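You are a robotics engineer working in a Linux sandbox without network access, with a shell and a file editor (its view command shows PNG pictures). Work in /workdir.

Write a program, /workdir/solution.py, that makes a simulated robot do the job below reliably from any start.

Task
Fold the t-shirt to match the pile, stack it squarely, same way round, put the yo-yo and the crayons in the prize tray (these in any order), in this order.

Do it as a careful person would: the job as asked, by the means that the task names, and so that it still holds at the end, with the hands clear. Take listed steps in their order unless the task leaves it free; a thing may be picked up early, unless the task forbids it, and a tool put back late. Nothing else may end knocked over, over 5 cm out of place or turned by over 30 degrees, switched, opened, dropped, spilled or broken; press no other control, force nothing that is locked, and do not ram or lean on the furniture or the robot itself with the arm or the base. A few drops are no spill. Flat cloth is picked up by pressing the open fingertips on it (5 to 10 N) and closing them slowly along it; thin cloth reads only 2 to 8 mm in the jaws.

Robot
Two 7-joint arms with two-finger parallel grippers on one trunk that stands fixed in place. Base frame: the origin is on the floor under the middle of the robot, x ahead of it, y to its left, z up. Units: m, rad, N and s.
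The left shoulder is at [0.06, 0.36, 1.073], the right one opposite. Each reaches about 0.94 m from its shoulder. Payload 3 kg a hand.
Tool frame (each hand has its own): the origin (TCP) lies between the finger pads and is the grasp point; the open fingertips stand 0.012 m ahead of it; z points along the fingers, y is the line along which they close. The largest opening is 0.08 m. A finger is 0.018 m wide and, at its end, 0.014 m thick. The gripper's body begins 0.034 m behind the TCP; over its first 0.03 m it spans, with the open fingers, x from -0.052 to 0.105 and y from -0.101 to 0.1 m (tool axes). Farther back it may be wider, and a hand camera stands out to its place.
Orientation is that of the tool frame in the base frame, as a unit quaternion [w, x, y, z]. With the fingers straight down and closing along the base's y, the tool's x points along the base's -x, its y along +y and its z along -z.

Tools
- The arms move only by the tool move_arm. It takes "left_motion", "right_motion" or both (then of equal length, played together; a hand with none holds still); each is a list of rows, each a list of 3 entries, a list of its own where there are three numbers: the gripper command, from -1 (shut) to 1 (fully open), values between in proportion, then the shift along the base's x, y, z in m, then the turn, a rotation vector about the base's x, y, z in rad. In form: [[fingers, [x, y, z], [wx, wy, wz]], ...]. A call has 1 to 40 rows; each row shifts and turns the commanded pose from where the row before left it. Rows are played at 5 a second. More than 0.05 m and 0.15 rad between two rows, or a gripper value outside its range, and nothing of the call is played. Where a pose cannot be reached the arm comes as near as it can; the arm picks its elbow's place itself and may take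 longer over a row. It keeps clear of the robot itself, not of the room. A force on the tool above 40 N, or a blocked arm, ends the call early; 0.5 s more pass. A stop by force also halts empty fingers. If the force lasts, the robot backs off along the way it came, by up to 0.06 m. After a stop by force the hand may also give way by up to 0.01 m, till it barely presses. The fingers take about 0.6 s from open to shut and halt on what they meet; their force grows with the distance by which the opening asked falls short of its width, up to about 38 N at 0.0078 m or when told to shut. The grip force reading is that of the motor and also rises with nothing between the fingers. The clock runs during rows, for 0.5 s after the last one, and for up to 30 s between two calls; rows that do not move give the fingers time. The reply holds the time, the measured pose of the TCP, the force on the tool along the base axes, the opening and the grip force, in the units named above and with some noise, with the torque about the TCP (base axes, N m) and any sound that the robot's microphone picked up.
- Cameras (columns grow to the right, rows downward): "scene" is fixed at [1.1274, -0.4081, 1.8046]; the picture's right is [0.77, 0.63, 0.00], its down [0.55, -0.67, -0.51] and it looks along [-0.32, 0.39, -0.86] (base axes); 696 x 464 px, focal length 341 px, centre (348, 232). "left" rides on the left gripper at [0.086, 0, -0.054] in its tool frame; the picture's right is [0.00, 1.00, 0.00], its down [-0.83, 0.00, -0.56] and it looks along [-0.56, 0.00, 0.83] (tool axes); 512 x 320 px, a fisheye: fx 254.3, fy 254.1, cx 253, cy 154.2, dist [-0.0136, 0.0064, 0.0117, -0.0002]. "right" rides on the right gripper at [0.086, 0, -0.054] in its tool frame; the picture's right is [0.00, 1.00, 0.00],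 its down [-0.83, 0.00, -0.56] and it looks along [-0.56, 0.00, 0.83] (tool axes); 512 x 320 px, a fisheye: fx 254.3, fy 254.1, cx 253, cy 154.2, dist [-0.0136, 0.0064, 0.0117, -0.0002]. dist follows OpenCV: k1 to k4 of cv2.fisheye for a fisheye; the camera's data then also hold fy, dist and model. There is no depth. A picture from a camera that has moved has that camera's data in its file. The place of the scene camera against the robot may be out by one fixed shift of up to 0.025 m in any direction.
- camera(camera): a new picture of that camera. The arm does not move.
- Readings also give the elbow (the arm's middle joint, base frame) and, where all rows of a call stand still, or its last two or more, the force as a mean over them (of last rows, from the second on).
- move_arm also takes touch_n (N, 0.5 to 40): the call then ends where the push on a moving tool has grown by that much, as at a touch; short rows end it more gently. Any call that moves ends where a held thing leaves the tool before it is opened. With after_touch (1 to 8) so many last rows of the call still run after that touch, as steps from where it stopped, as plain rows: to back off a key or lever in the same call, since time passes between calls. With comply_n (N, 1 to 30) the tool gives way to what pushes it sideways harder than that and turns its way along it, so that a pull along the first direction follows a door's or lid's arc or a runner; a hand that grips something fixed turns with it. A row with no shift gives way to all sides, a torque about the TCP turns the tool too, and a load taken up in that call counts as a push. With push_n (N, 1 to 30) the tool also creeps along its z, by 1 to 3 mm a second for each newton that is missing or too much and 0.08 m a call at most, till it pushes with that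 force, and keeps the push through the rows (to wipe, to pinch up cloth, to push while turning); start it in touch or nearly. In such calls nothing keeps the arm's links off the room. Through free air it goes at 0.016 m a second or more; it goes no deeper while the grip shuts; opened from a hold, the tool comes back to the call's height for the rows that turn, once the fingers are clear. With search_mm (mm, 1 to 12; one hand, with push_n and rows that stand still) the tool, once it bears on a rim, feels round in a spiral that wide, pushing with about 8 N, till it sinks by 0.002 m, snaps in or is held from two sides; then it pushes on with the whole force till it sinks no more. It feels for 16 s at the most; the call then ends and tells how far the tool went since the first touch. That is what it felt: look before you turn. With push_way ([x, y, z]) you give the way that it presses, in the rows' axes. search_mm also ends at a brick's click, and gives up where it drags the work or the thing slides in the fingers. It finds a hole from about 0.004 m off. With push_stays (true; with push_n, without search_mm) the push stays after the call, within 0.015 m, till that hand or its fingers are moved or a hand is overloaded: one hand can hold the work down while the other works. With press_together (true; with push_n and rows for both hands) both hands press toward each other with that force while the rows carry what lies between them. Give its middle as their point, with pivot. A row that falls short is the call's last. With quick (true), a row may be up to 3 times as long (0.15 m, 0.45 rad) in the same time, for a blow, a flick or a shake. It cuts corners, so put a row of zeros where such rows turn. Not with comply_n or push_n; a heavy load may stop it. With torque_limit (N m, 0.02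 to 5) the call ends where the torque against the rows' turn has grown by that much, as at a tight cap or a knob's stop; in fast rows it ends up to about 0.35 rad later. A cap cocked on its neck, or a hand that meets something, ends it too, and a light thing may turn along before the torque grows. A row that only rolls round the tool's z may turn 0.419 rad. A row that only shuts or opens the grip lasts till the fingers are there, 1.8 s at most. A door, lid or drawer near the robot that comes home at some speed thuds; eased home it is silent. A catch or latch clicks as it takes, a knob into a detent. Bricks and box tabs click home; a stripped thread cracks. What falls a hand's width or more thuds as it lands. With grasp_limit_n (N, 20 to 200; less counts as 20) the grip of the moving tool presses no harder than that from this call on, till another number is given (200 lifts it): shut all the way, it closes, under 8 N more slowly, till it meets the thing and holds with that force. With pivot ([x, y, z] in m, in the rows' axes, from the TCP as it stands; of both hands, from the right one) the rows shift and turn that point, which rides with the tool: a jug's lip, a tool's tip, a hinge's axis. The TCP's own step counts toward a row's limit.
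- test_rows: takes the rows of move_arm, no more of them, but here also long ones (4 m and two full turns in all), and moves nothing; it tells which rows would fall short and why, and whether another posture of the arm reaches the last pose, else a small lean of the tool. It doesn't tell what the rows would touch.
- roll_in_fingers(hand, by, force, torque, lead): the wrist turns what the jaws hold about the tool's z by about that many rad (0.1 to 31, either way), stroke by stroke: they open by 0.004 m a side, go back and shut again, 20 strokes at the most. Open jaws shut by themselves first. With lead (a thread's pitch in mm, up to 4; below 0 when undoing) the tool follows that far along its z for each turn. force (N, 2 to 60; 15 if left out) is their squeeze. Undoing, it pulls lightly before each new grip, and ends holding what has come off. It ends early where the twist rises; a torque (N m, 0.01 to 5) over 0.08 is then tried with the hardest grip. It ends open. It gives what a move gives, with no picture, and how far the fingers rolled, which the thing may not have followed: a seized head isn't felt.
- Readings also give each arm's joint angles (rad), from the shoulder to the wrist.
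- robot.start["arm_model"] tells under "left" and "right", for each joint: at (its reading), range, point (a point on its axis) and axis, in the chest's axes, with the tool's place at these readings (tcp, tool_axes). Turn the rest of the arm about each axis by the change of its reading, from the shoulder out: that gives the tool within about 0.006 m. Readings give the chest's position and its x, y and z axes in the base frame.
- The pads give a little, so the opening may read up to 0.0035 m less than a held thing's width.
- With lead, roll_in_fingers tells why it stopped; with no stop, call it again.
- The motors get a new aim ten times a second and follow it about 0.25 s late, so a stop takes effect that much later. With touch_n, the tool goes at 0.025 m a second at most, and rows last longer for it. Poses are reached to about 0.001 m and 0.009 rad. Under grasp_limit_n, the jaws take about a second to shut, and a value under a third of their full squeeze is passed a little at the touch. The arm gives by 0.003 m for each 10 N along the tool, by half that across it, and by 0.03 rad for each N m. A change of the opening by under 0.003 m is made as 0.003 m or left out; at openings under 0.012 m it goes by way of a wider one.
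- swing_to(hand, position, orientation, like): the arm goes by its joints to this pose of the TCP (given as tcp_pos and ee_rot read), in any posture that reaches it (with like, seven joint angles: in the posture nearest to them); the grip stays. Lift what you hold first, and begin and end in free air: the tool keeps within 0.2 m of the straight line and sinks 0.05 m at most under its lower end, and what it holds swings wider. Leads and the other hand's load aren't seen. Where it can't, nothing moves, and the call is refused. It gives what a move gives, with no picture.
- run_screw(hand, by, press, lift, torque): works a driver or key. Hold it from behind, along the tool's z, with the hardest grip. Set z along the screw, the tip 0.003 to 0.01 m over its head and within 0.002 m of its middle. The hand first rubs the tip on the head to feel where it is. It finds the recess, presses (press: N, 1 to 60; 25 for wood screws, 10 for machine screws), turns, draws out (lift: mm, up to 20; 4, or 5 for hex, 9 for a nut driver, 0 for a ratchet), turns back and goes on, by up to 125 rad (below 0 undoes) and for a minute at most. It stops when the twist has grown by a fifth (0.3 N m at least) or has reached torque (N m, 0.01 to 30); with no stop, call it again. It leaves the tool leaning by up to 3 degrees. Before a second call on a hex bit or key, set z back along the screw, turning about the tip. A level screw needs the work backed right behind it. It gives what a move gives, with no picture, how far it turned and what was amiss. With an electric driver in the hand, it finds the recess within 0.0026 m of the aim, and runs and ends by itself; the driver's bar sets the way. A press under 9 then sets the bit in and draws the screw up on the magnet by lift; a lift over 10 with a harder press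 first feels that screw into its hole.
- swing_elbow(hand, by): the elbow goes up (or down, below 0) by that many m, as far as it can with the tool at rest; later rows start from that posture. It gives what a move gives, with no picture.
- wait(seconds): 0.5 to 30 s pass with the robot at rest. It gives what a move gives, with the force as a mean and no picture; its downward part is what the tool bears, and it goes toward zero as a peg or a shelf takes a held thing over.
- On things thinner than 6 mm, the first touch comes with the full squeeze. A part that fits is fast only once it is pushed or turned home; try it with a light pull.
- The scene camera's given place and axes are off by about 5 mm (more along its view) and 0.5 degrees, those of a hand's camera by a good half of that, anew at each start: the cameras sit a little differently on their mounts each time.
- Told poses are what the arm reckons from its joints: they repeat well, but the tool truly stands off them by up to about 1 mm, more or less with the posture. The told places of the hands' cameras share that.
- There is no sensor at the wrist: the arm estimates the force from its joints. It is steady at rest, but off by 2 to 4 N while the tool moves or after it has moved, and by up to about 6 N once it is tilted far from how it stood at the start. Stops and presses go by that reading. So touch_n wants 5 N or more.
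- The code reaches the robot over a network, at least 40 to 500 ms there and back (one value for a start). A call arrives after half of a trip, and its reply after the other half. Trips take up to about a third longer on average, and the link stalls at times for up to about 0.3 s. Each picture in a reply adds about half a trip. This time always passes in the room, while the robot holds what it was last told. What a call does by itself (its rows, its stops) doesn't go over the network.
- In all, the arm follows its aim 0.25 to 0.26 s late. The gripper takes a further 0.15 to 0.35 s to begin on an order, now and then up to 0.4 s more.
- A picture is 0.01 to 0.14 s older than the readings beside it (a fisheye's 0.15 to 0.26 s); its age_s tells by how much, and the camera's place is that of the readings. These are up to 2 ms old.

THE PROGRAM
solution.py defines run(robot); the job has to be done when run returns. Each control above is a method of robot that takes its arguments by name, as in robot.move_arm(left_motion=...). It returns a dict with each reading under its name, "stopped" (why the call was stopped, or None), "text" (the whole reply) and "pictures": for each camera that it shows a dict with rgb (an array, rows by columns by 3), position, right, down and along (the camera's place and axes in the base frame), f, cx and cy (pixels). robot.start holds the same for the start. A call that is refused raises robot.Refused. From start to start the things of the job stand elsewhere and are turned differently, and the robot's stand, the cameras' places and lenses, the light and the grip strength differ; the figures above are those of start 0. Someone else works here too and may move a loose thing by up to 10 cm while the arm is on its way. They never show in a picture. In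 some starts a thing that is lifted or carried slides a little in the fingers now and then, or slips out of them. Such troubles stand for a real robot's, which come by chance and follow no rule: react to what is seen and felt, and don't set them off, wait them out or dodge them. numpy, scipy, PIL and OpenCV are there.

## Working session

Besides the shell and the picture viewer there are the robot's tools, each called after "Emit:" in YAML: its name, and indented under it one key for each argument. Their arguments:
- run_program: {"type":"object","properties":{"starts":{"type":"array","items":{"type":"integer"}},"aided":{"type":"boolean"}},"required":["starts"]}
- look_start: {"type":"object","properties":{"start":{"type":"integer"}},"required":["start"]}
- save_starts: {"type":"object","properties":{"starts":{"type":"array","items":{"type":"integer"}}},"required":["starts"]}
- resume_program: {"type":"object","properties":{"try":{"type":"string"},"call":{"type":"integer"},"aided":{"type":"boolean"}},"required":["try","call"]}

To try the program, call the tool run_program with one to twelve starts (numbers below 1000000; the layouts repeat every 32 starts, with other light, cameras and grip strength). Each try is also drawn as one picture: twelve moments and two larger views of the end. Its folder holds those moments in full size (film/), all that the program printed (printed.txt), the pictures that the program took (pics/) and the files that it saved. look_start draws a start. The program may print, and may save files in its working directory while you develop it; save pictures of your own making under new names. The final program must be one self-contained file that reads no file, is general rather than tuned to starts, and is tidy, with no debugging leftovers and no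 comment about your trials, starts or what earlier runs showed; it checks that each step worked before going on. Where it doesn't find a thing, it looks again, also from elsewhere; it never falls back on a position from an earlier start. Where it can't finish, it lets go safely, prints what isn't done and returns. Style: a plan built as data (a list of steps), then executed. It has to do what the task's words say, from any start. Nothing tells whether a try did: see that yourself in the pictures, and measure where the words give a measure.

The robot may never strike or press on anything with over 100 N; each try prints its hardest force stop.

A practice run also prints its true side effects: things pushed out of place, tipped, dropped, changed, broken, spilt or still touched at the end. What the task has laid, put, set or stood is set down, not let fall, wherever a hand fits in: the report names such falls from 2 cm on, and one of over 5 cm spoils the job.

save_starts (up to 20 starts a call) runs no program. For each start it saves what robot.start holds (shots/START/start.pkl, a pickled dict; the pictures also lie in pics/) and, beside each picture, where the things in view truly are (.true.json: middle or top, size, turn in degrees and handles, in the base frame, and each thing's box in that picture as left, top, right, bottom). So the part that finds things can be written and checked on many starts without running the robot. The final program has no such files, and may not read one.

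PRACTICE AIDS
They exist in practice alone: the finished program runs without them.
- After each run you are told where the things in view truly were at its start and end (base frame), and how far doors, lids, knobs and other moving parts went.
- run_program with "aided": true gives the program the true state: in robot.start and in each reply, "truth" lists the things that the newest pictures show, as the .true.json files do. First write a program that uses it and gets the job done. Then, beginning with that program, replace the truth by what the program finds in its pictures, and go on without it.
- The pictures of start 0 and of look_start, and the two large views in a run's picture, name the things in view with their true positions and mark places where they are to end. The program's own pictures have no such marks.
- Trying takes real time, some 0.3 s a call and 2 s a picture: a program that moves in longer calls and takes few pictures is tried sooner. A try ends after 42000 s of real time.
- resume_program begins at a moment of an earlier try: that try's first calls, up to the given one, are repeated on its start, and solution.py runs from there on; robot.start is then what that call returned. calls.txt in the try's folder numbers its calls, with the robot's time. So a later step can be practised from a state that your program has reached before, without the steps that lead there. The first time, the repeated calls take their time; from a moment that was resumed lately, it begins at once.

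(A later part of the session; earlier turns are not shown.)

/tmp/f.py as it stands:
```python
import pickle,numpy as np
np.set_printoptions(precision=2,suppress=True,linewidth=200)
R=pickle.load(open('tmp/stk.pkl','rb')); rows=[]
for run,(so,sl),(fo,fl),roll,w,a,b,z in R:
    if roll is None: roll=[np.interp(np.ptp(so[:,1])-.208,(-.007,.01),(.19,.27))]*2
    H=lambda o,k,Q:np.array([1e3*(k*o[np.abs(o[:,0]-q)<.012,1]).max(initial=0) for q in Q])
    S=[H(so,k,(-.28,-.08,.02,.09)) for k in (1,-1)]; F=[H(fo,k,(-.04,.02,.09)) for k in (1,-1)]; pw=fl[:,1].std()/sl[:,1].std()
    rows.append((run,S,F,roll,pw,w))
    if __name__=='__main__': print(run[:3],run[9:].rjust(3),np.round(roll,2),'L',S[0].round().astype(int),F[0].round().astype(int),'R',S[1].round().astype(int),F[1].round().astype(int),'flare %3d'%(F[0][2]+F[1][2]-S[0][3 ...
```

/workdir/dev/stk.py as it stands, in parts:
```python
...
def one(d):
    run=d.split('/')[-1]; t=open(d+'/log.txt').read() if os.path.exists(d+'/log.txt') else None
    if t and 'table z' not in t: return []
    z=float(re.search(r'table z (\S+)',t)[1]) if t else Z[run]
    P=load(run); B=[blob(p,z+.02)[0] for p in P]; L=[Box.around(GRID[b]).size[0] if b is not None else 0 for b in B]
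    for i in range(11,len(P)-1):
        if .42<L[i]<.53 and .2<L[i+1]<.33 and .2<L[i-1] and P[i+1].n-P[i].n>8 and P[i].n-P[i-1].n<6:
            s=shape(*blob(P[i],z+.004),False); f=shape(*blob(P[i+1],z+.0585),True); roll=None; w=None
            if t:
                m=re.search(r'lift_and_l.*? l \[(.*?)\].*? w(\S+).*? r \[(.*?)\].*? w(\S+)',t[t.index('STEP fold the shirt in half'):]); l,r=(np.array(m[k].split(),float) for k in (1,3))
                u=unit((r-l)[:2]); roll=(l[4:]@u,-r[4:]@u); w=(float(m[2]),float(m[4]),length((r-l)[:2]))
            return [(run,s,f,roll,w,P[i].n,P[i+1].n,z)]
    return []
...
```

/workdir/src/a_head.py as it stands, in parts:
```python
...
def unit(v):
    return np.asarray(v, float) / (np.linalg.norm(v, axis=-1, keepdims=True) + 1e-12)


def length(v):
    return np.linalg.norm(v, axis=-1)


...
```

```bash
cd /workdir && grep -A9 "STEP fold the shirt in half" runs/042_start237/log.txt | cut -c1-250; grep -A7 "STEP fold the shirt in half" runs/026_start200/log.txt | cut -c1-250
```

```text
STEP fold the shirt in half onto the pile
 96 travel     t=250.7 r=1202 l [ 0.625  0.021  0.8   -3.24  -0.397  0.038] F[0.6, -0.4, 0.7] w60.2 q[ 0.2  1.   0.4  1.3 -0.2  1.3 -2.6] r [ 0.506  0.032  0.8   -0.094  0.401 -0.037] F[-1.0, 0.9, 2.4] w59.7 q[ 0.3  0.6  0.5  2.1 -1.3  0.5  1.9]  
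 97 pinch      t=252.8 r=1212 l [ 0.626  0.02   0.753 -3.238 -0.395  0.035] F[-3.3, 0.7, 8.0] w60.2 q[ 0.2  1.1  0.4  1.3 -0.2  1.2 -2.6] r [ 0.505  0.033  0.754 -0.094  0.403 -0.037] F[-2.0, -2.3, 12.0] w59.7 q[ 0.3  0.7  0.4  2.  -1.4  0.5  2. ]  
 98 pinch      t=255.4 r=1249 l [ 0.626  0.019  0.753 -3.237 -0.391  0.037] F[-2.4, 0.4, 7.0] w5.9 q[ 0.2  1.1  0.4  1.3 -0.2  1.2 -2.6] r [ 0.505  0.033  0.754 -0.098  0.399 -0.036] F[-2.1, -1.8, 10.5] w6.5 q[ 0.3  0.7  0.4  2.  -1.4  0.5  2. ]  
 99 lift_and_l t=262.1 r=1359 l [ 0.628 -0.284  1.016 -1.667 -0.031 -0.701] F[-0.7, 0.7, -1.6] w5.7 q[ 0.6  0.9  0.4  1.   0.3  0.8 -1.1] r [ 0.617 -0.415  1.016  1.471  0.066  0.653] F[0.1, 0.9, -0.6] w5.9 q[ 1.6 -0.8 -1.7  2.1 -0.1  1.  -1.5]  
101 lift_and_l t=265.9 r=1426 l [ 0.386 -0.261  0.804 -1.665 -0.039 -0.397] F[0.5, -0.1, 1.5] w5.7 q[ 0.9  0.8  0.2  1.8  0.3  0.3 -0.9] r [ 0.373 -0.39   0.806  1.478 -0.028  0.407] F[0.7, -0.8, 2.7] w5.9 q[ 1.4 -0.5 -1.9  2.9 -0.4  0.3 -1.6]  
102 let_go     t=267.1 r=1449 l [ 0.385 -0.261  0.803 -1.665 -0.039 -0.397] F[-0.2, 0.2, 0.2] w25.7 q[ 0.9  0.8  0.2  1.8  0.3  0.3 -0.9] r [ 0.373 -0.39   0.805  1.478 -0.028  0.407] F[-0.7, -0.3, 0.9] w25.9 q[ 1.4 -0.5 -1.9  2.9 -0.4  0.3 -1.6]  
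103 let_go     t=268.6 r=1472 l [ 0.366 -0.259  0.853 -1.665 -0.039 -0.397] F[-0.5, 2.0, -0.5] w25.7 q[ 0.9  0.6  0.2  1.9  0.3  0.3 -0.9] r [ 0.353 -0.388  0.856  1.479 -0.169  0.422] F[-1.3, -0.7, -1.4] w25.9 q[ 1.  -0.5 -1.4  2.9 -0.3  0.7 -1.6]  
STEP see that it lies neatly
104 travel     t=274.2 r=1476 l [ 0.421  0.58   1.25   0.004 -0.194 -0.004] F[-0.7, 0.6, -2.1] w25.7 q[-0.2 -0.3 -0.2  1.9 -0.1  1.7 -0.4] r [ 0.53  -0.333  1.074 -0.002 -0.366 -0.004] F[-1.3, -0.7, -1.1] w79.9 q[ 0.8 -0.  -0.8  2.   0.   1.5  0.1]  
STEP fold the shirt in half onto the pile
192 travel     t=373.1 r=3185 l [ 0.605  0.048  0.809 -2.89  -0.389 -0.102] F[-2.0, -1.4, 1.5] w60.0 q[ 0.1  0.8  0.4  1.6 -0.   1.1 -2.4] r [ 0.486  0.063  0.809 -0.493  0.354 -0.193] F[0.0, -1.0, 1.1] w60.0 q[-1.5 -0.8  2.4  2.1  0.2  0.5  1.3]  
193 pinch      t=375.2 r=3213 l [ 0.606  0.046  0.763 -2.898 -0.386 -0.098] F[-4.4, 0.2, 8.7] w59.7 q[ 0.2  0.9  0.4  1.6 -0.   1.  -2.4] r [ 0.486  0.061  0.763 -0.491  0.358 -0.189] F[0.2, -1.6, 10.8] w60.0 q[-1.6 -0.9  2.4  2.   0.3  0.4  1.3]  
194 pinch      t=378.1 r=3337 l [ 0.606  0.046  0.764 -2.9   -0.386 -0.097] F[-1.0, -2.0, 9.5] w6.1 q[ 0.2  0.9  0.4  1.6 -0.   1.  -2.4] r [ 0.486  0.063  0.763 -0.49   0.349 -0.183] F[0.6, -0.1, 10.5] w5.7 q[-1.6 -0.9  2.4  2.   0.3  0.4  1.3]  
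195 lift_and_l t=386.8 r=3701 l [ 0.547 -0.313  1.025 -0.815  0.421 -0.667] F[-0.7, -0.5, -2.8] w5.7 q[ 1.   0.7 -0.1  1.5  0.4  0.2 -0.2] r [ 0.596 -0.433  1.026  1.58  -0.153  0.773] F[1.2, -0.4, 0.1] w4.9 q[ 1.6 -1.3 -1.5  1.9 -0.6  1.4 -1.3]  
197 lift_and_l t=391.4 r=3923 l [ 0.322 -0.406  0.814 -0.812  0.283 -0.29 ] F[-0.2, 0.3, 2.7] w5.7 q[ 1.6  1.1 -0.4  1.3  0.3  0.5  0.4] r [ 0.371 -0.524  0.812  1.594 -0.012  0.405] F[0.2, 0.7, 4.3] w4.9 q[ 0.9 -1.3 -1.8  2.6 -1.2  1.2 -1.4]  
198 let_go     t=397.3 r=4295 l [ 0.322 -0.405  0.812 -0.812  0.283 -0.29 ] F[-1.6, -0.4, 1.0] w25.5 q[ 1.6  1.1 -0.4  1.3  0.3  0.5  0.4] r [ 0.37  -0.525  0.812  1.594 -0.012  0.405] F[0.9, -1.4, 2.6] w25.8 q[ 0.9 -1.3 -1.8  2.6 -1.2  1.2 -1.4]  
199 let_go     t=399.3 r=4372 l [ 0.303 -0.413  0.861 -0.814  0.273 -0.289] F[-1.4, -1.2, -1.7] w25.5 q[ 1.5  1.  -0.3  1.3  0.   0.6  0.5] r [ 0.351 -0.533  0.862  1.594 -0.012  0.403] F[1.2, -0.6, 1.9] w25.8 q[ 0.7 -1.3 -1.7  2.7 -1.1  1.2 -1.5]  
```

```bash
cd /workdir && python3 - <<'EOF'
t=open('dev/stk.py').read()
a=t.index('            if t:\n'); b=t.index('            return [(run')
t=t[:a]+'''            if t:
                m=re.search(r'pinch .*? l \\[(.*?)\\].*? r \\[(.*?)\\].*\\n.*lift_and_l.*? l \\[(.*?)\\].*? w(\\S+).*? r \\[(.*?)\\].*? w(\\S+)',t[t.index('STEP fold the shirt in half'):])
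                if not m: return []
                l0,r0,l,r=(np.array(m[k].split(),float) for k in (1,2,3,5)); u=unit((r-l)[:2]); u0=unit((r0-l0)[:2])
                roll=(l[4:]@u-l0[4:]@u0,r0[4:]@u0-r[4:]@u); w=(float(m[4]),float(m[6]),length((r-l)[:2]),length((r0-l0)[:2]))
'''+t[b:]
open('dev/stk.py','w').write(t)
EOF
OMP_NUM_THREADS=1 python3 dev/stk.py 026 031 032 033 042 043; ls /tmp/f.py && python3 /tmp/f.py | tail -60
```

```text
56
/tmp/f.py
026 200 [0.41 0.4 ] L [105 101 108 112] [155 157 155] R [ 96  96  99 103] [73 72 73] flare  13 print 0.90
026 201 [0.4  0.39] L [101  97 102 106] [109 110 111] R [ 99  92  96 104] [87 91 91] flare  -8 print 1.06
026 203 [0.4  0.39] L [109 107 106 109] [106 109 112] R [90 92 92 96] [90 92 96] flare   3 print 0.98
026 204 [0.4 0.4] L [99 90 95 98] [104 108 108] R [94 93 95 97] [88 91 91] flare   3 print 0.90
026 205 [0.4 0.4] L [111 104 106 112] [110 107 116] R [104 103 104 108] [ 95 101 104] flare   0 print 0.96
026 206 [0.41 0.39] L [100 104 100 101] [103 103 108] R [108  98 100 103] [ 95  98 101] flare   4 print 0.99
026 207 [0.4 0.4] L [ 96 100 103 107] [ 99  99 104] R [ 94  95  96 101] [ 96  97 101] flare  -3 print 1.07
026 209 [0.41 0.4 ] L [100  98 100 103] [102 104 106] R [94 96 95 97] [90 93 96] flare   1 print 1.06
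026 210 [0.41 0.39] L [93 91 95 96] [ 98 102 105] R [110 102 107 117] [107 107 111] flare   3 print 1.04
026 211 [0.36 0.34] L [107 107 108 109] [116 123 125] R [86 77 79 83] [78 81 87] flare  20 print 0.98
031 213 [0.22 0.21] L [94 93 97 96] [ 92 103 106] R [101 101 104 106] [ 97 103 110] flare  14 print 0.98
031 214 [0.23 0.22] L [102 103 106 106] [108 111 112] R [ 98  97  98 100] [ 98 101 101] flare   7 print 1.01
031 215 [0.22 0.2 ] L [114 103 106 107] [115 116 121] R [83 77 75 74] [74 80 81] flare  20 print 0.96
031 217 [0.24 0.22] L [103  87 100 107] [80 85 88] R [104 101 105 112] [ 95 102 105] flare -25 print 0.99
031 218 [0.22 0.21] L [101  97 102 106] [102 106 114] R [108 101 103 108] [105 108 114] flare  13 print 0.99
031 219 [0.23 0.2 ] L [ 94  92  96 100] [96 95 96] R [91 91 93 97] [91 90 92] flare  -9 print 0.90
031 220 [0.25 0.21] L [ 99  98 106 110] [109 114 115] R [ 96  94 105 106] [89 94 96] flare  -4 print 1.00
031 222 [0.22 0.21] L [101 101 103 105] [105 112 118] R [103 102 103 108] [101 102 110] flare  14 print 1.00
031 223 [0.24 0.21] L [ 97 102 104 105] [103 105 111] R [91 89 91 95] [89 97 99] flare  10 print 0.99
032 202 [0.22 0.1 ] L [94 90 95 99] [ 98 104 106] R [106 102 105 113] [107 109 114] flare   8 print 1.07
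032 212 [0.25 0.24] L [119 102 106 108] [103 109 115] R [97 88 84 86] [83 88 93] flare  13 print 0.98
032 214 [-0.01  0.06] L [100  97 102 109] [100 109 112] R [103 100 101 104] [102 107 114] flare  12 print 0.98
032 215 [0.23 0.24] L [105 106 109 111] [117 123 129] R [ 96  92  98 102] [ 91  95 101] flare  17 print 1.04
032 216 [0.23 0.22] L [102 101 103 110] [101 111 113] R [ 98  99 101 108] [102 108 112] flare   6 print 1.00
032 219 [0.14 0.13] L [99 94 98 99] [ 98 105 109] R [84 85 87 91] [84 89 98] flare  17 print 0.99
032 220 [0.24 0.18] L [105  95 101 106] [104 106 111] R [ 93  94  97 102] [ 93  99 102] flare   5 print 0.98
032 223 [0.17 0.15] L [105 103 105 106] [106 109 112] R [94 92 91 93] [91 96 98] flare  10 print 0.97
032 316 [0.25 0.24] L [110 100 104 105] [78 84 86] R [108  99 103 111] [ 95 101 104] flare -26 print 0.97
032 336 [0.14 0.14] L [101  99 103 109] [108 112 117] R [23 84 87 88] [85 91 95] flare  15 print 1.01
033 224 [0.23 0.24] L [101 103 104 106] [80 85 87] R [109 105 106 107] [ 95 102 104] flare -21 print 0.91
033 227 [0.21 0.2 ] L [108  96 103 108] [102 110 116] R [104  95  97  99] [ 99 105 116] flare  25 print 1.01
033 228 [0.24 0.22] L [104 102 105 108] [112 121 127] R [105 100 104 114] [ 96 107 110] flare  15 print 1.09
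033 229 [0.23 0.22] L [ 98  96 103 106] [102 112 117] R [ 97  98 102 109] [ 99 108 115] flare  16 print 1.01
033 230 [0.19 0.18] L [ 98  91  97 102] [ 94 102 109] R [102 100 102 105] [100 111 117] flare  18 print 1.03
033 231 [0.17 0.16] L [ 97  99 102 102] [101 109 112] R [103  99 103 106] [104 102 107] flare  10 print 1.02
033 233 [0.17 0.16] L [102 101 103 104] [106 114 120] R [90 91 92 96] [ 89  96 104] flare  23 print 1.00
042   0 [0.43 0.24] L [ 98  90  95 100] [100  99 108] R [110 108 112 118] [109 115 121] flare  11 print 1.01
042 234 [0.36 0.24] L [108 101 101  99] [101 106 108] R [105 100 100  99] [100 105 108] flare  18 print 1.03
042 236 [0.28 0.28] L [115  99 103 103] [80 86 88] R [116 104 105 112] [ 96 103 105] flare -21 print 1.00
042 237 [0.31 0.26] L [107  96 101 105] [104 109 112] R [107 101 102 107] [101 106 110] flare   9 print 1.01
042 238 [0.29 0.24] L [114 101 102 100] [100 110 116] R [92 82 81 81] [81 84 93] flare  28 print 0.95
042 241 [0.27 0.26] L [110 100 104 111] [105 109 111] R [107 103 104 109] [103 107 112] flare   1 print 1.00
042 242 [0.24 0.25] L [102  95  98 101] [ 98  99 101] R [103 102 102 104] [ 99 102 104] flare   0 print 0.96
042 243 [0.25 0.24] L [105  97  98  97] [100 102 107] R [108 101 103 106] [105 111 114] flare  18 print 1.01
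042 244 [0.25 0.24] L [96 92 92 96] [81 86 88] R [115 104 105 113] [ 96 103 105] flare -15 print 1.00
043 245 [0.27 0.27] L [121 104 109 112] [111 123 128] R [102  96 106 101] [92 95 98] flare  12 print 1.05
043 246 [0.25 0.25] L [113 100 105 109] [106 108 106] R [96 87 88 93] [94 95 95] flare   0 print 1.04
043 247 [0.2 0.2] L [ 98  95  99 102] [104 110 111] R [100  95  96 101] [93 95 99] flare   6 print 1.01
043 249 [0.24 0.24] L [108 110 110 110] [79 86 88] R [94 92 93 98] [ 95 103 104] flare -16 print 0.96
043 250 [0.23 0.23] L [108 103 101 101] [105 106 109] R [100  87  89  93] [88 89 93] flare   7 print 1.04
043 251 [0.23 0.23] L [102  97  98  98] [ 97 101 102] R [107 101 102 105] [100 104 107] flare   5 print 0.99
043 252 [0.21 0.21] L [108 102 101  99] [ 94 101 101] R [95 81 80 81] [88 95 95] flare  16 print 1.00
043 253 [0.19 0.19] L [90 82 83 84] [ 90  97 101] R [100 101 100  98] [ 97 104 108] flare  26 print 0.94
043 254 [0.24 0.24] L [98 88 93 92] [109 116 120] R [101  96 100 111] [86 81 82] flare  -1 print 1.33
043 255 [0.27 0.27] L [101  95  95  96] [ 98  99 100] R [115 106 107 111] [107 111 111] flare   3 print 0.98
043 256 [0.25 0.25] L [113 105 111 115] [115 121 128] R [91 92 94 98] [ 90  95 102] flare  16 print 1.05
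```

```bash
cd /workdir && wc -l src/*.py && ls dev
```

```text
   111 src/a_head.py
   218 src/b_vision.py
   212 src/c_arms.py
   113 src/d_table.py
   248 src/e_work.py
   283 src/f_fold.py
   266 src/g_stack.py
   288 src/h_toys.py
    69 src/i_plan.py
  1808 total
base0.py
build.py
core.py
corners.py
e1.py
e10.py
e11.py
e12.py
e2.py
e3.py
e4.py
e5.py
e6.py
e7.py
e8.py
e9.py
ed.py
ed2.py
edges.py
fake.py
fin.py
fin2.py
flare.py
flat_aided.py
force.py
hang.py
last.sh
lib.py
mont.py
pics.py
plot.py
res.py
second.py
shirts.py
speed.py
stages.py
stands.py
state.py
stk.py
strips.py
t_fake.py
t_fit.py
t_geo.py
t_heap.py
t_push.py
t_put.py
t_state.py
t_tint.py
t_top.py
t_tray.py
t_wb.py
tablefit.py
top.py
tr_b.py
tr_c.py
truths.py
unused.py
variants.py
wrap.py
```

```bash
cd /workdir && cat src/f_fold.py
```

```text
# ---------------------------------------------------------------- spreading and folding the shirt

INSET, STRIP_LENGTH = 0.018, 0.475
# Folding a side under, per waypoint: how far inward and how high the hands go, and their share of the way to the fold.
SLEEVE_TUCK = np.array([[0, 0, 0], [0.015, 0.06, 0.3], [0.08, 0.145, 0.7], [0.19, 0.178, 1],
                        [0.125, 0.138, 1], [0.095, 0.072, 1], [-0.016, 0.022, 1]])
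SIDE_TUCK = np.array([[0, 0, 0], [0.015, 0.06, 0.4], [0.06, 0.11, 0.8], [0.13, 0.115, 1], [-0.016, 0.022, 1]])
# The room that the shirt takes when it is laid out by its diagonal, which runs along y.
SPREAD_OUT = np.array([[-0.02, 0.28], [-0.02, -0.28], [0.35, -0.1], [0.33, 0.03], [0.2, 0.22]])


def shoulder_point(y):
    """The pattern's place just inside the shoulder seam at that distance from the middle line."""
    return np.array([np.interp(abs(y), *np.array([NECK_SIDE, SHOULDER_END]).T[::-1]) - INSET, y])


class Folder(Worker):
    def table_axis(self):
        return self.table.extent.angle + np.pi / 2

    def plan_drawing_out(self, shirt, corner):
        spare = {hand: reach_to_spare(hand, corner.grip) for hand in SIDE}
        hand = 'right' if spare['right'] > min(0.02, spare['left']) else 'left'
        hanging = DIAGONAL - 0.01
        cloth = covering(np.array([[0.03, 0], [-0.3, 0.1], [-hanging, 0.08], [-hanging, -0.08], [-0.3, -0.1]]))
        holds = [(hand, [0, 0], LEANING_REACH), (hand, [-hanging - 0.035, 0], UPRIGHT_REACH)]
        holds += [('right', [0, 0], LEANING_REACH)]
        holds += [('left', [0.08 - hanging, aside], UPRIGHT_REACH) for aside in (0.08, -0.08)]
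        to_the_right = angles_about(self.table_axis() + np.pi, 0.6)
        _, goal, heading = self.table.best_site(cloth, holds, to_the_right, shirt.middle)
        log('draw_out', hand, corner.grip, _, goal, heading)  #dbg
        twist = wrap(heading - bearing(corner.pointing)) + np.pi / 2
        route, = lay_routes([corner.grip], [goal], [descent(hanging, hanging)], way(heading), wrap(twist))
        return self.plan_paths([{hand: Grip(turned(corner.pointing, np.pi / 2), route[:-1])}]), goal, way(heading)

    def draw_out(self, shirt):
        """Lifts the heap by a corner and lays it out long. The hand keeps hold; returns it and the way it went."""
        def promise(corner):
            """The shirt's own corners stick out far and are about square; those on the near side are seen best."""
            spare = min(0, max(reach_to_spare(hand, corner.grip) for hand in SIDE), self.table.room(corner.grip) + 0.02)
            offset = corner.place - shirt.middle
            known = self.first_corner is not None and length(corner.place - self.first_corner) < 0.06
            return length(offset) - 0.1 * offset[0] - 0.15 * abs(corner.sharpness - 0.7) + 10 * spare + 0.1 * known
        for corner in sorted(shirt.corners, key=promise, reverse=True):
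            with suppress(OutOfReach):
                paths, goal, direction = self.plan_drawing_out(shirt, corner)
                self.pinch(paths, 0.045)
                self.lift_and_lay(paths)
                self.first_corner, self.table.things['shirt'].centre = goal, goal - direction * DIAGONAL / 2
                return *paths, direction
        raise Trouble('no corner of the shirt is within reach')

    def plan_spread(self, places, closings, near, sleeve_hand, trail):
        """Plans to lay the shirt out between a sleeve's tip and the opposite corner of the hem.

        It trails away from the robot (1) or toward it (-1). The hand at the sleeve has to reach the trailing
        shoulder afterwards."""
        span, hanging = places['left'] - places['right'], 0.37
        ends = {hand: np.array([0, side * (length(span) - 0.01) / 2]) for hand, side in SIDE.items()}
        cloth = covering(SPREAD_OUT * [trail, SIDE[sleeve_hand]])
        holds = [(hand, end + [trail * back, 0], reach) for hand, end in ends.items()
                 for back, reach in ((0, LEANING_REACH), (hanging + 0.035, RAISED_REACH))]
        holds.append((sleeve_hand, [trail * 0.27, 0], UPRIGHT_REACH))
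        _, origin, angle = self.table.best_site(cloth, holds, angles_about(self.table_axis() - np.pi / 2, 0.6), near)
        log('spread', length(span), _, origin, angle)  #dbg
        routes = lay_routes([places[hand] for hand in SIDE], origin + turned(list(ends.values()), angle),
                            [descent(hanging, hanging)] * 2, -trail * way(angle))
        return {hand: Grip(closings[hand], route) for hand, route in zip(SIDE, routes)}

    def open_out(self, shirt):
        """Takes a corner and then the one that hangs lowest from it, and lays the shirt out between the two.

        The first corner belongs in the right hand. If that cannot reach it, the left one brings it over.
        Should the two not be the ends of a diagonal, the next try begins with the second."""
        hand, direction = self.draw_out(shirt)
        held = self.arms.pose(hand)[:2]
        if hand == 'left':
            self.let_go([hand], 0.02 * direction)
            shirt = self.see_shirt()
            held = max(shirt.corners, key=lambda c: c.place @ direction).grip
        elif not (shirt := self.shirt_in(self.look(held - 0.42 * direction, 0.45, 'left'))):
            raise Trouble('the shirt is not in sight')
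        corner = max(shirt.corners, key=lambda c: length(c.place - held) + 0.15 * c.sharpness)
        if length(corner.grip - held) < 0.75 * DIAGONAL:
            if hand == 'right':
                self.let_go([hand])
            self.first_corner = corner.place
            return
        closings = {'right': turned(direction, np.pi / 2), 'left': turned(corner.pointing, np.pi / 2)}
        self.lay(self.plan_spread({'right': held, 'left': corner.grip}, closings, shirt.middle, 'right', -1))
        self.first_corner = self.arms.pose('left')[:2]

    def lay_site(self, hands, points, near, ignore=()):
        """Where to lay the shirt that the hands hold by two points of one side, the first at the shoulder.

        They have to reach its other side as well, and both have to reach its waist."""
        side, half = np.sign(points[0][1]), self.half_width
        cloth = covering(PATTERN[::9])
        held_edge = np.interp(cloth[:, 0], (HEM[0], 0), (HEM[1] + 0.01, half + 0.025))
        cloth[:, 1] = side * np.minimum(side * cloth[:, 1], held_edge)
        holds = []
        for hand, point, waist_reach in zip(hands, points, (NEAR_HAND_REACH, FAR_HAND_REACH)):
            holds += [(hand, point, UPRIGHT_REACH), (hand, [point[0], -side * half], LEANING_REACH),
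                      (hand, [point[0], -side * (SLEEVE[1] + 0.035)], RAISED_REACH),
                      (hand, [WAIST, SIDE[hand] * 0.08], waist_reach)]
        angles = angles_about(self.table_axis() + np.pi * (hands[0] == 'right'), 0.9)

        def in_the_way(necks, angle):
            """The cost of dragging the folded strip along, or else of moving the pile's berth aside."""
            berth = turned(along_edges(self.berth.corners(), 0.04) - necks[:, None], -angle)
            x, y = berth[..., 0] - WAIST, berth[..., 1]
            along = STRIP_LENGTH / 2 + 0.04 - x * np.sign(x.mean(1))[:, None]
            aside = half + 0.04 - y * np.sign(y.mean(1))[:, None]
            along, aside = (np.max(need * (other > 0.02), 1, initial=0)
                            for need, other in ((along, aside), (aside, along)))
            return np.minimum(0.5 * along + 10 * np.maximum(along - 0.17, 0), 0.5 * aside + 60 * aside ** 2)

        def drawback(necks, angle):
            overhang = np.maximum(0.02 - sample(self.table.from_edge, necks[:, None] + turned(cloth, angle)).min(1), 0)
            return 5 * overhang + (in_the_way(necks, angle) if self.berth else 0)
        return self.table.best_site(cloth, holds, angles, near, ignore, drawback)

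    def lay(self, grips):
        """Lays the shirt out with both hands. Waypoints in the air that lie too far off are drawn in."""
        for row in range(1, len(LIFT) + len(LAY) - 2):
            for hand in 2 * list(SIDE):
                outward = grips[hand].route[row, :2] - SHOULDER[hand][:2]
                for grip in grips.values():
                    grip.route[row, :2] -= unit(outward) * max(0, length(outward) - RAISED_REACH[1])
        paths = self.plan_paths([grips])
        middle_line = np.mean([grip.route[len(LIFT):, :2] for grip in grips.values()], 0)
        self.pinch(paths)
        self.lift_and_lay(paths, taut=True)
        self.let_go(paths, 0.02 * unit(middle_line[-1] - middle_line[0]))
        self.table.things['shirt'].centre = middle_line.mean(0)

    def plan_flat(self, shirt, side, least_flatness=0.5):
        """Plans to take a shoulder and the hem's corner below it and lay the shirt flat, face up."""
        points = np.array([shoulder_point(side * (self.half_width + 0.01)), (HEM + [0.015, -0.015]) * [1, side]])
        cloth = GRID[shirt.blob]
        away = length(cloth - shirt.place((HEM + [-0.03, 0.03]) * [1, side]))
        if away.min() > 0.14 or shirt.flatness(points[0], 0.045) < least_flatness:
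            return None
        places = np.array([shirt.inside(shirt.spot(points[0])), cloth[away < away.min() + 0.032].mean(0)])
        doubt = away.min() - 0.1 * shirt.flatness(SLEEVE * [1, side], 0.1)
        if not shirt.face_up:
            points, side = points * [1, -1], -side
        points[1] = points[0] + unit(points[1] - points[0]) * length(places[1] - places[0])
        above_middle = np.abs(points[:, 1]) - PINCH_GAP / 2
        descents = [descent(above + SLEEVE[1], above + edge[1]) for above, edge in zip(above_middle, (SLEEVE, HEM))]
        plans = []
        for hands in (('left', 'right'), ('right', 'left')):
            awkward = sum(10 * max(0, -reach_to_spare(hand, place)) for hand, place in zip(hands, places))
            awkward += 10 * max(0, SIDE[hands[0]] * (places[1] - places[0])[1] - 0.05)
            if awkward < 0.5:
                misfit, neck, angle = self.lay_site(hands, points, shirt.middle)
                direction = turned([0, side], angle)
                goals = neck + turned(points, angle) - direction * PINCH_GAP / 2
                routes = lay_routes(places, goals, descents, direction)
                grips = {hand: Grip(way(shirt.angle + np.pi / 2), route) for hand, route in zip(hands, routes)}
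                plans.append((misfit + awkward + doubt, grips))
                log('plan_lay', hands, misfit, neck, wrap(angle), direction)  #dbg
        return min(plans, key=lambda plan: plan[0], default=None)

    def plan_diagonal(self, shirt, side):
        """Plans to take a sleeve's tip and the opposite corner of the hem, and to lay the shirt with its chest up."""
        corners = [shirt.corner_at(SLEEVE * [1, side], 0.07), shirt.corner_at(HEM * [1, -side], 0.06)]
        if not all(corners):
            return None
        sleeve_hand = 'left' if corners[0].place[1] > corners[1].place[1] else 'right'
        corners = dict(zip((sleeve_hand, OTHER[sleeve_hand]), corners))
        spare = min(reach_to_spare(hand, corner.grip) for hand, corner in corners.items())
        left, right = corners['left'].place, corners['right'].place
        neck_beyond = (shirt.neck - left) @ turned(right - left, np.pi / 2) > 0
        trail = 1 if neck_beyond == shirt.face_up else -1
        places = {hand: corner.grip for hand, corner in corners.items()}
        closings = {hand: turned(corner.pointing, np.pi / 2) for hand, corner in corners.items()}
        return -spare, self.plan_spread(places, closings, shirt.middle, sleeve_hand, trail)

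    def fold_line(self, side):
        """The two ends of a side's fold in the pattern."""
        return np.array([shoulder_point(side * self.half_width), [HEM[0] + INSET, side * self.half_width]])

    def lies_flat(self, shirt):
        ends = np.array([self.fold_line(side) for side in (1, -1)])
        spare = max(min(reach_to_spare(hand, shirt.place(ends[:, 0])).min(),
                        reach_to_spare(OTHER[hand], shirt.place(ends[:, 1])).min())
                    for hand in SIDE)
        log('   flat?', shirt.face_up, spare, shirt.flatness(HEM * [1, 0], 0.11), shirt.flatness(0 * HEM, 0.1), [shirt.flatness(SLEEVE * [1, side], 0.1) for side in (1, -1)])  #dbg
        return (shirt.recognised and shirt.print_shows() and spare > 0 and shirt.flatness(HEM * [1, 0], 0.11) > 0.75
                and shirt.flatness(np.zeros(2), 0.1) > 0.7)

    def lay_by(self, planner, shirt):
        """Lays the shirt out anew, from the side that suits best. Returns whether there was one."""
        plans = [plan for side in (1, -1) if (plan := planner(shirt, side)) and plan[0] < 0.8]
        for _, grips in sorted(plans, key=lambda plan: plan[0]):
            with suppress(OutOfReach):
                log('DO', getattr(planner, '__name__', 'plan_flat (again)'))  #dbg
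                self.lay(grips)
                return True
        return False

    def lay_flat(self):
        half_done, self.shirt, turn_over = self.shirt, None, False
        if half_done:
            self.lay_by(partial(self.plan_flat, least_flatness=0), half_done)
        for _ in range(4):
            shirt = self.see_shirt()
            if self.lies_flat(shirt):
                self.shirt = shirt
                return
            turn_over = shirt.recognised and not (shirt.face_up or turn_over)
            planners = (self.plan_diagonal, self.plan_flat) if turn_over else (self.plan_flat, self.plan_diagonal)
            if not (shirt.recognised and any(self.lay_by(planner, shirt) for planner in planners)):
                self.open_out(shirt)
        raise Trouble('the shirt does not lie flat')

    def fold_under(self, shirt, side, narrower=0.0):
        """Lifts one side by its fold line till the flap hangs, and lays it back so that this trails underneath."""
        line, outward = self.fold_line(side), turned([0, side], shirt.angle)
        line[:, 1] -= side * narrower
        outline = turned(shirt.outline - shirt.neck, -shirt.angle)
        hem = outline[outline[:, 0] < HEM[0] + 0.04]
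        gathered = np.clip(HEM[1] - (side * hem[:, 1]).max(), 0, 0.03)
        at_hem = hem[length(hem - [HEM[0] - 0.02, line[1, 1] - side * gathered / 2]).argmin()] + [INSET, 0]
        places = [shirt.inside(shirt.spot(line[0])), shirt.inside(shirt.place(at_hem))]
        line[:, 0] = turned(places - shirt.neck, -shirt.angle)[:, 0]
        sleeve_out = (side * outline[:, 1]).max() > HEM[1] + 0.025
        back, up, share = (SLEEVE_TUCK if sleeve_out else SIDE_TUCK).T
        grips = []
        for place, goal, end in zip(places, shirt.place(line) - 0.012 * outward, (1, -1)):
            taut = 0.01 * end * np.minimum(up / 0.07, 1) * share
            track = place + np.outer(share, goal - place) - np.outer(back, outward) + np.outer(taut, way(shirt.angle))
            grips.append(Grip(outward, np.c_[track, np.maximum(up, PINCH_HEIGHT), 0 * up]))
        log('fold_under', side, sleeve_out, gathered, turned(places - shirt.neck, -shirt.angle).ravel())  #dbg
        paths = self.plan_paths([dict(zip(SIDE, grips)), dict(zip(SIDE, grips[::-1]))])
        self.pinch(paths)
        top = up.argmax() + 1
        for part in (slice(1, top), slice(top, None)):
            self.arms.move({hand: path[part] for hand, path in paths.items()}, speed=0.16, ease=3)
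            self.check_held(paths)
            part.start == 1 and snap(self)  #dbg
        self.let_go(paths, 0.02 * outward)

    def see_strip(self):
        """Looks at the shirt with its sides folded in. Returns its outline in the axes of its box."""
        shirt = self.shirt = self.see_shirt(height=0.45)
        box = Box.around(shirt.outline).facing(self.heading)
        x, y = box.local(shirt.outline).T
        sides = [(np.abs(x + 0.01) < 0.3 * box.size[0]) & (y * side > 0) for side in (1, -1)]
        slant = np.mean([np.polyfit(x[edge], y[edge], 1)[0] for edge in sides])
        self.strip = Box.around(shirt.outline, box.angle + slant)
        aside = self.strip.local(shirt.letters.mean(0))[1] if shirt.face_up else 0
        shirt.adopt(self.strip.place([self.strip.size[0] / 2 - 2 * NECK_SIDE[0], aside]), self.strip.angle)
        return self.strip.local(shirt.outline)

    def fold_sides(self):
        """Folds under the side whose sleeve lies spread out, then the other one unless it lies folded already."""
        shirt, self.shirt = self.shirt, None
        first = max((1, -1), key=lambda side: shirt.flatness(SLEEVE * [1, side], 0.1))
        self.heading = shirt.angle
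        self.fold_under(shirt, first)
        shirt = self.see_shirt((shirt.neck, shirt.angle), 0.55)
        if Box.around(shirt.outline).size[1] < 2 * self.half_width + 0.02:
            return
        if not shirt.recognised:
            raise Trouble('the shirt has lost its shape')
        x, y = turned(shirt.outline - shirt.neck, -shirt.angle).T
        excess = np.max(first * y[np.abs(x - WAIST) < 0.02], initial=0) - self.half_width
        log('   excess', excess)  #dbg
        self.fold_under(shirt, -first, np.clip(excess / 2, -0.008, 0.008))

    def check_strip(self):
        """A strip that is uneven, but still lies straight and face up, is kept in mind to be laid out again."""
        x, y = self.see_strip().T
        edges = np.abs(y[np.abs(x + 0.02) < 0.18])
        log('   strip', self.strip, 'widths', [np.ptp(np.r_[0, y[np.abs(x - k) < 0.01]]).round(3) for k in (-0.2, -0.1, 0, 0.1, 0.18)], 'print', self.strip.local(self.shirt.neck), edges.min().round(3), edges.max().round(3))  #dbg
        if not self.shirt.face_up or self.strip.size[0] < STRIP_LENGTH - 0.06 or self.strip.size[1] > 2 * HEM[1]:
            self.shirt = None
            raise Trouble('the shirt has lost its shape')
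        if (abs(self.strip.local(self.shirt.neck)[1]) > 0.018 or self.strip.size[0] < STRIP_LENGTH - 0.017
                or np.abs(edges - self.half_width).max() > 0.024 or self.strip.size[1] > 2 * self.half_width + 0.037):
            raise Trouble('the sides are not folded evenly')
```

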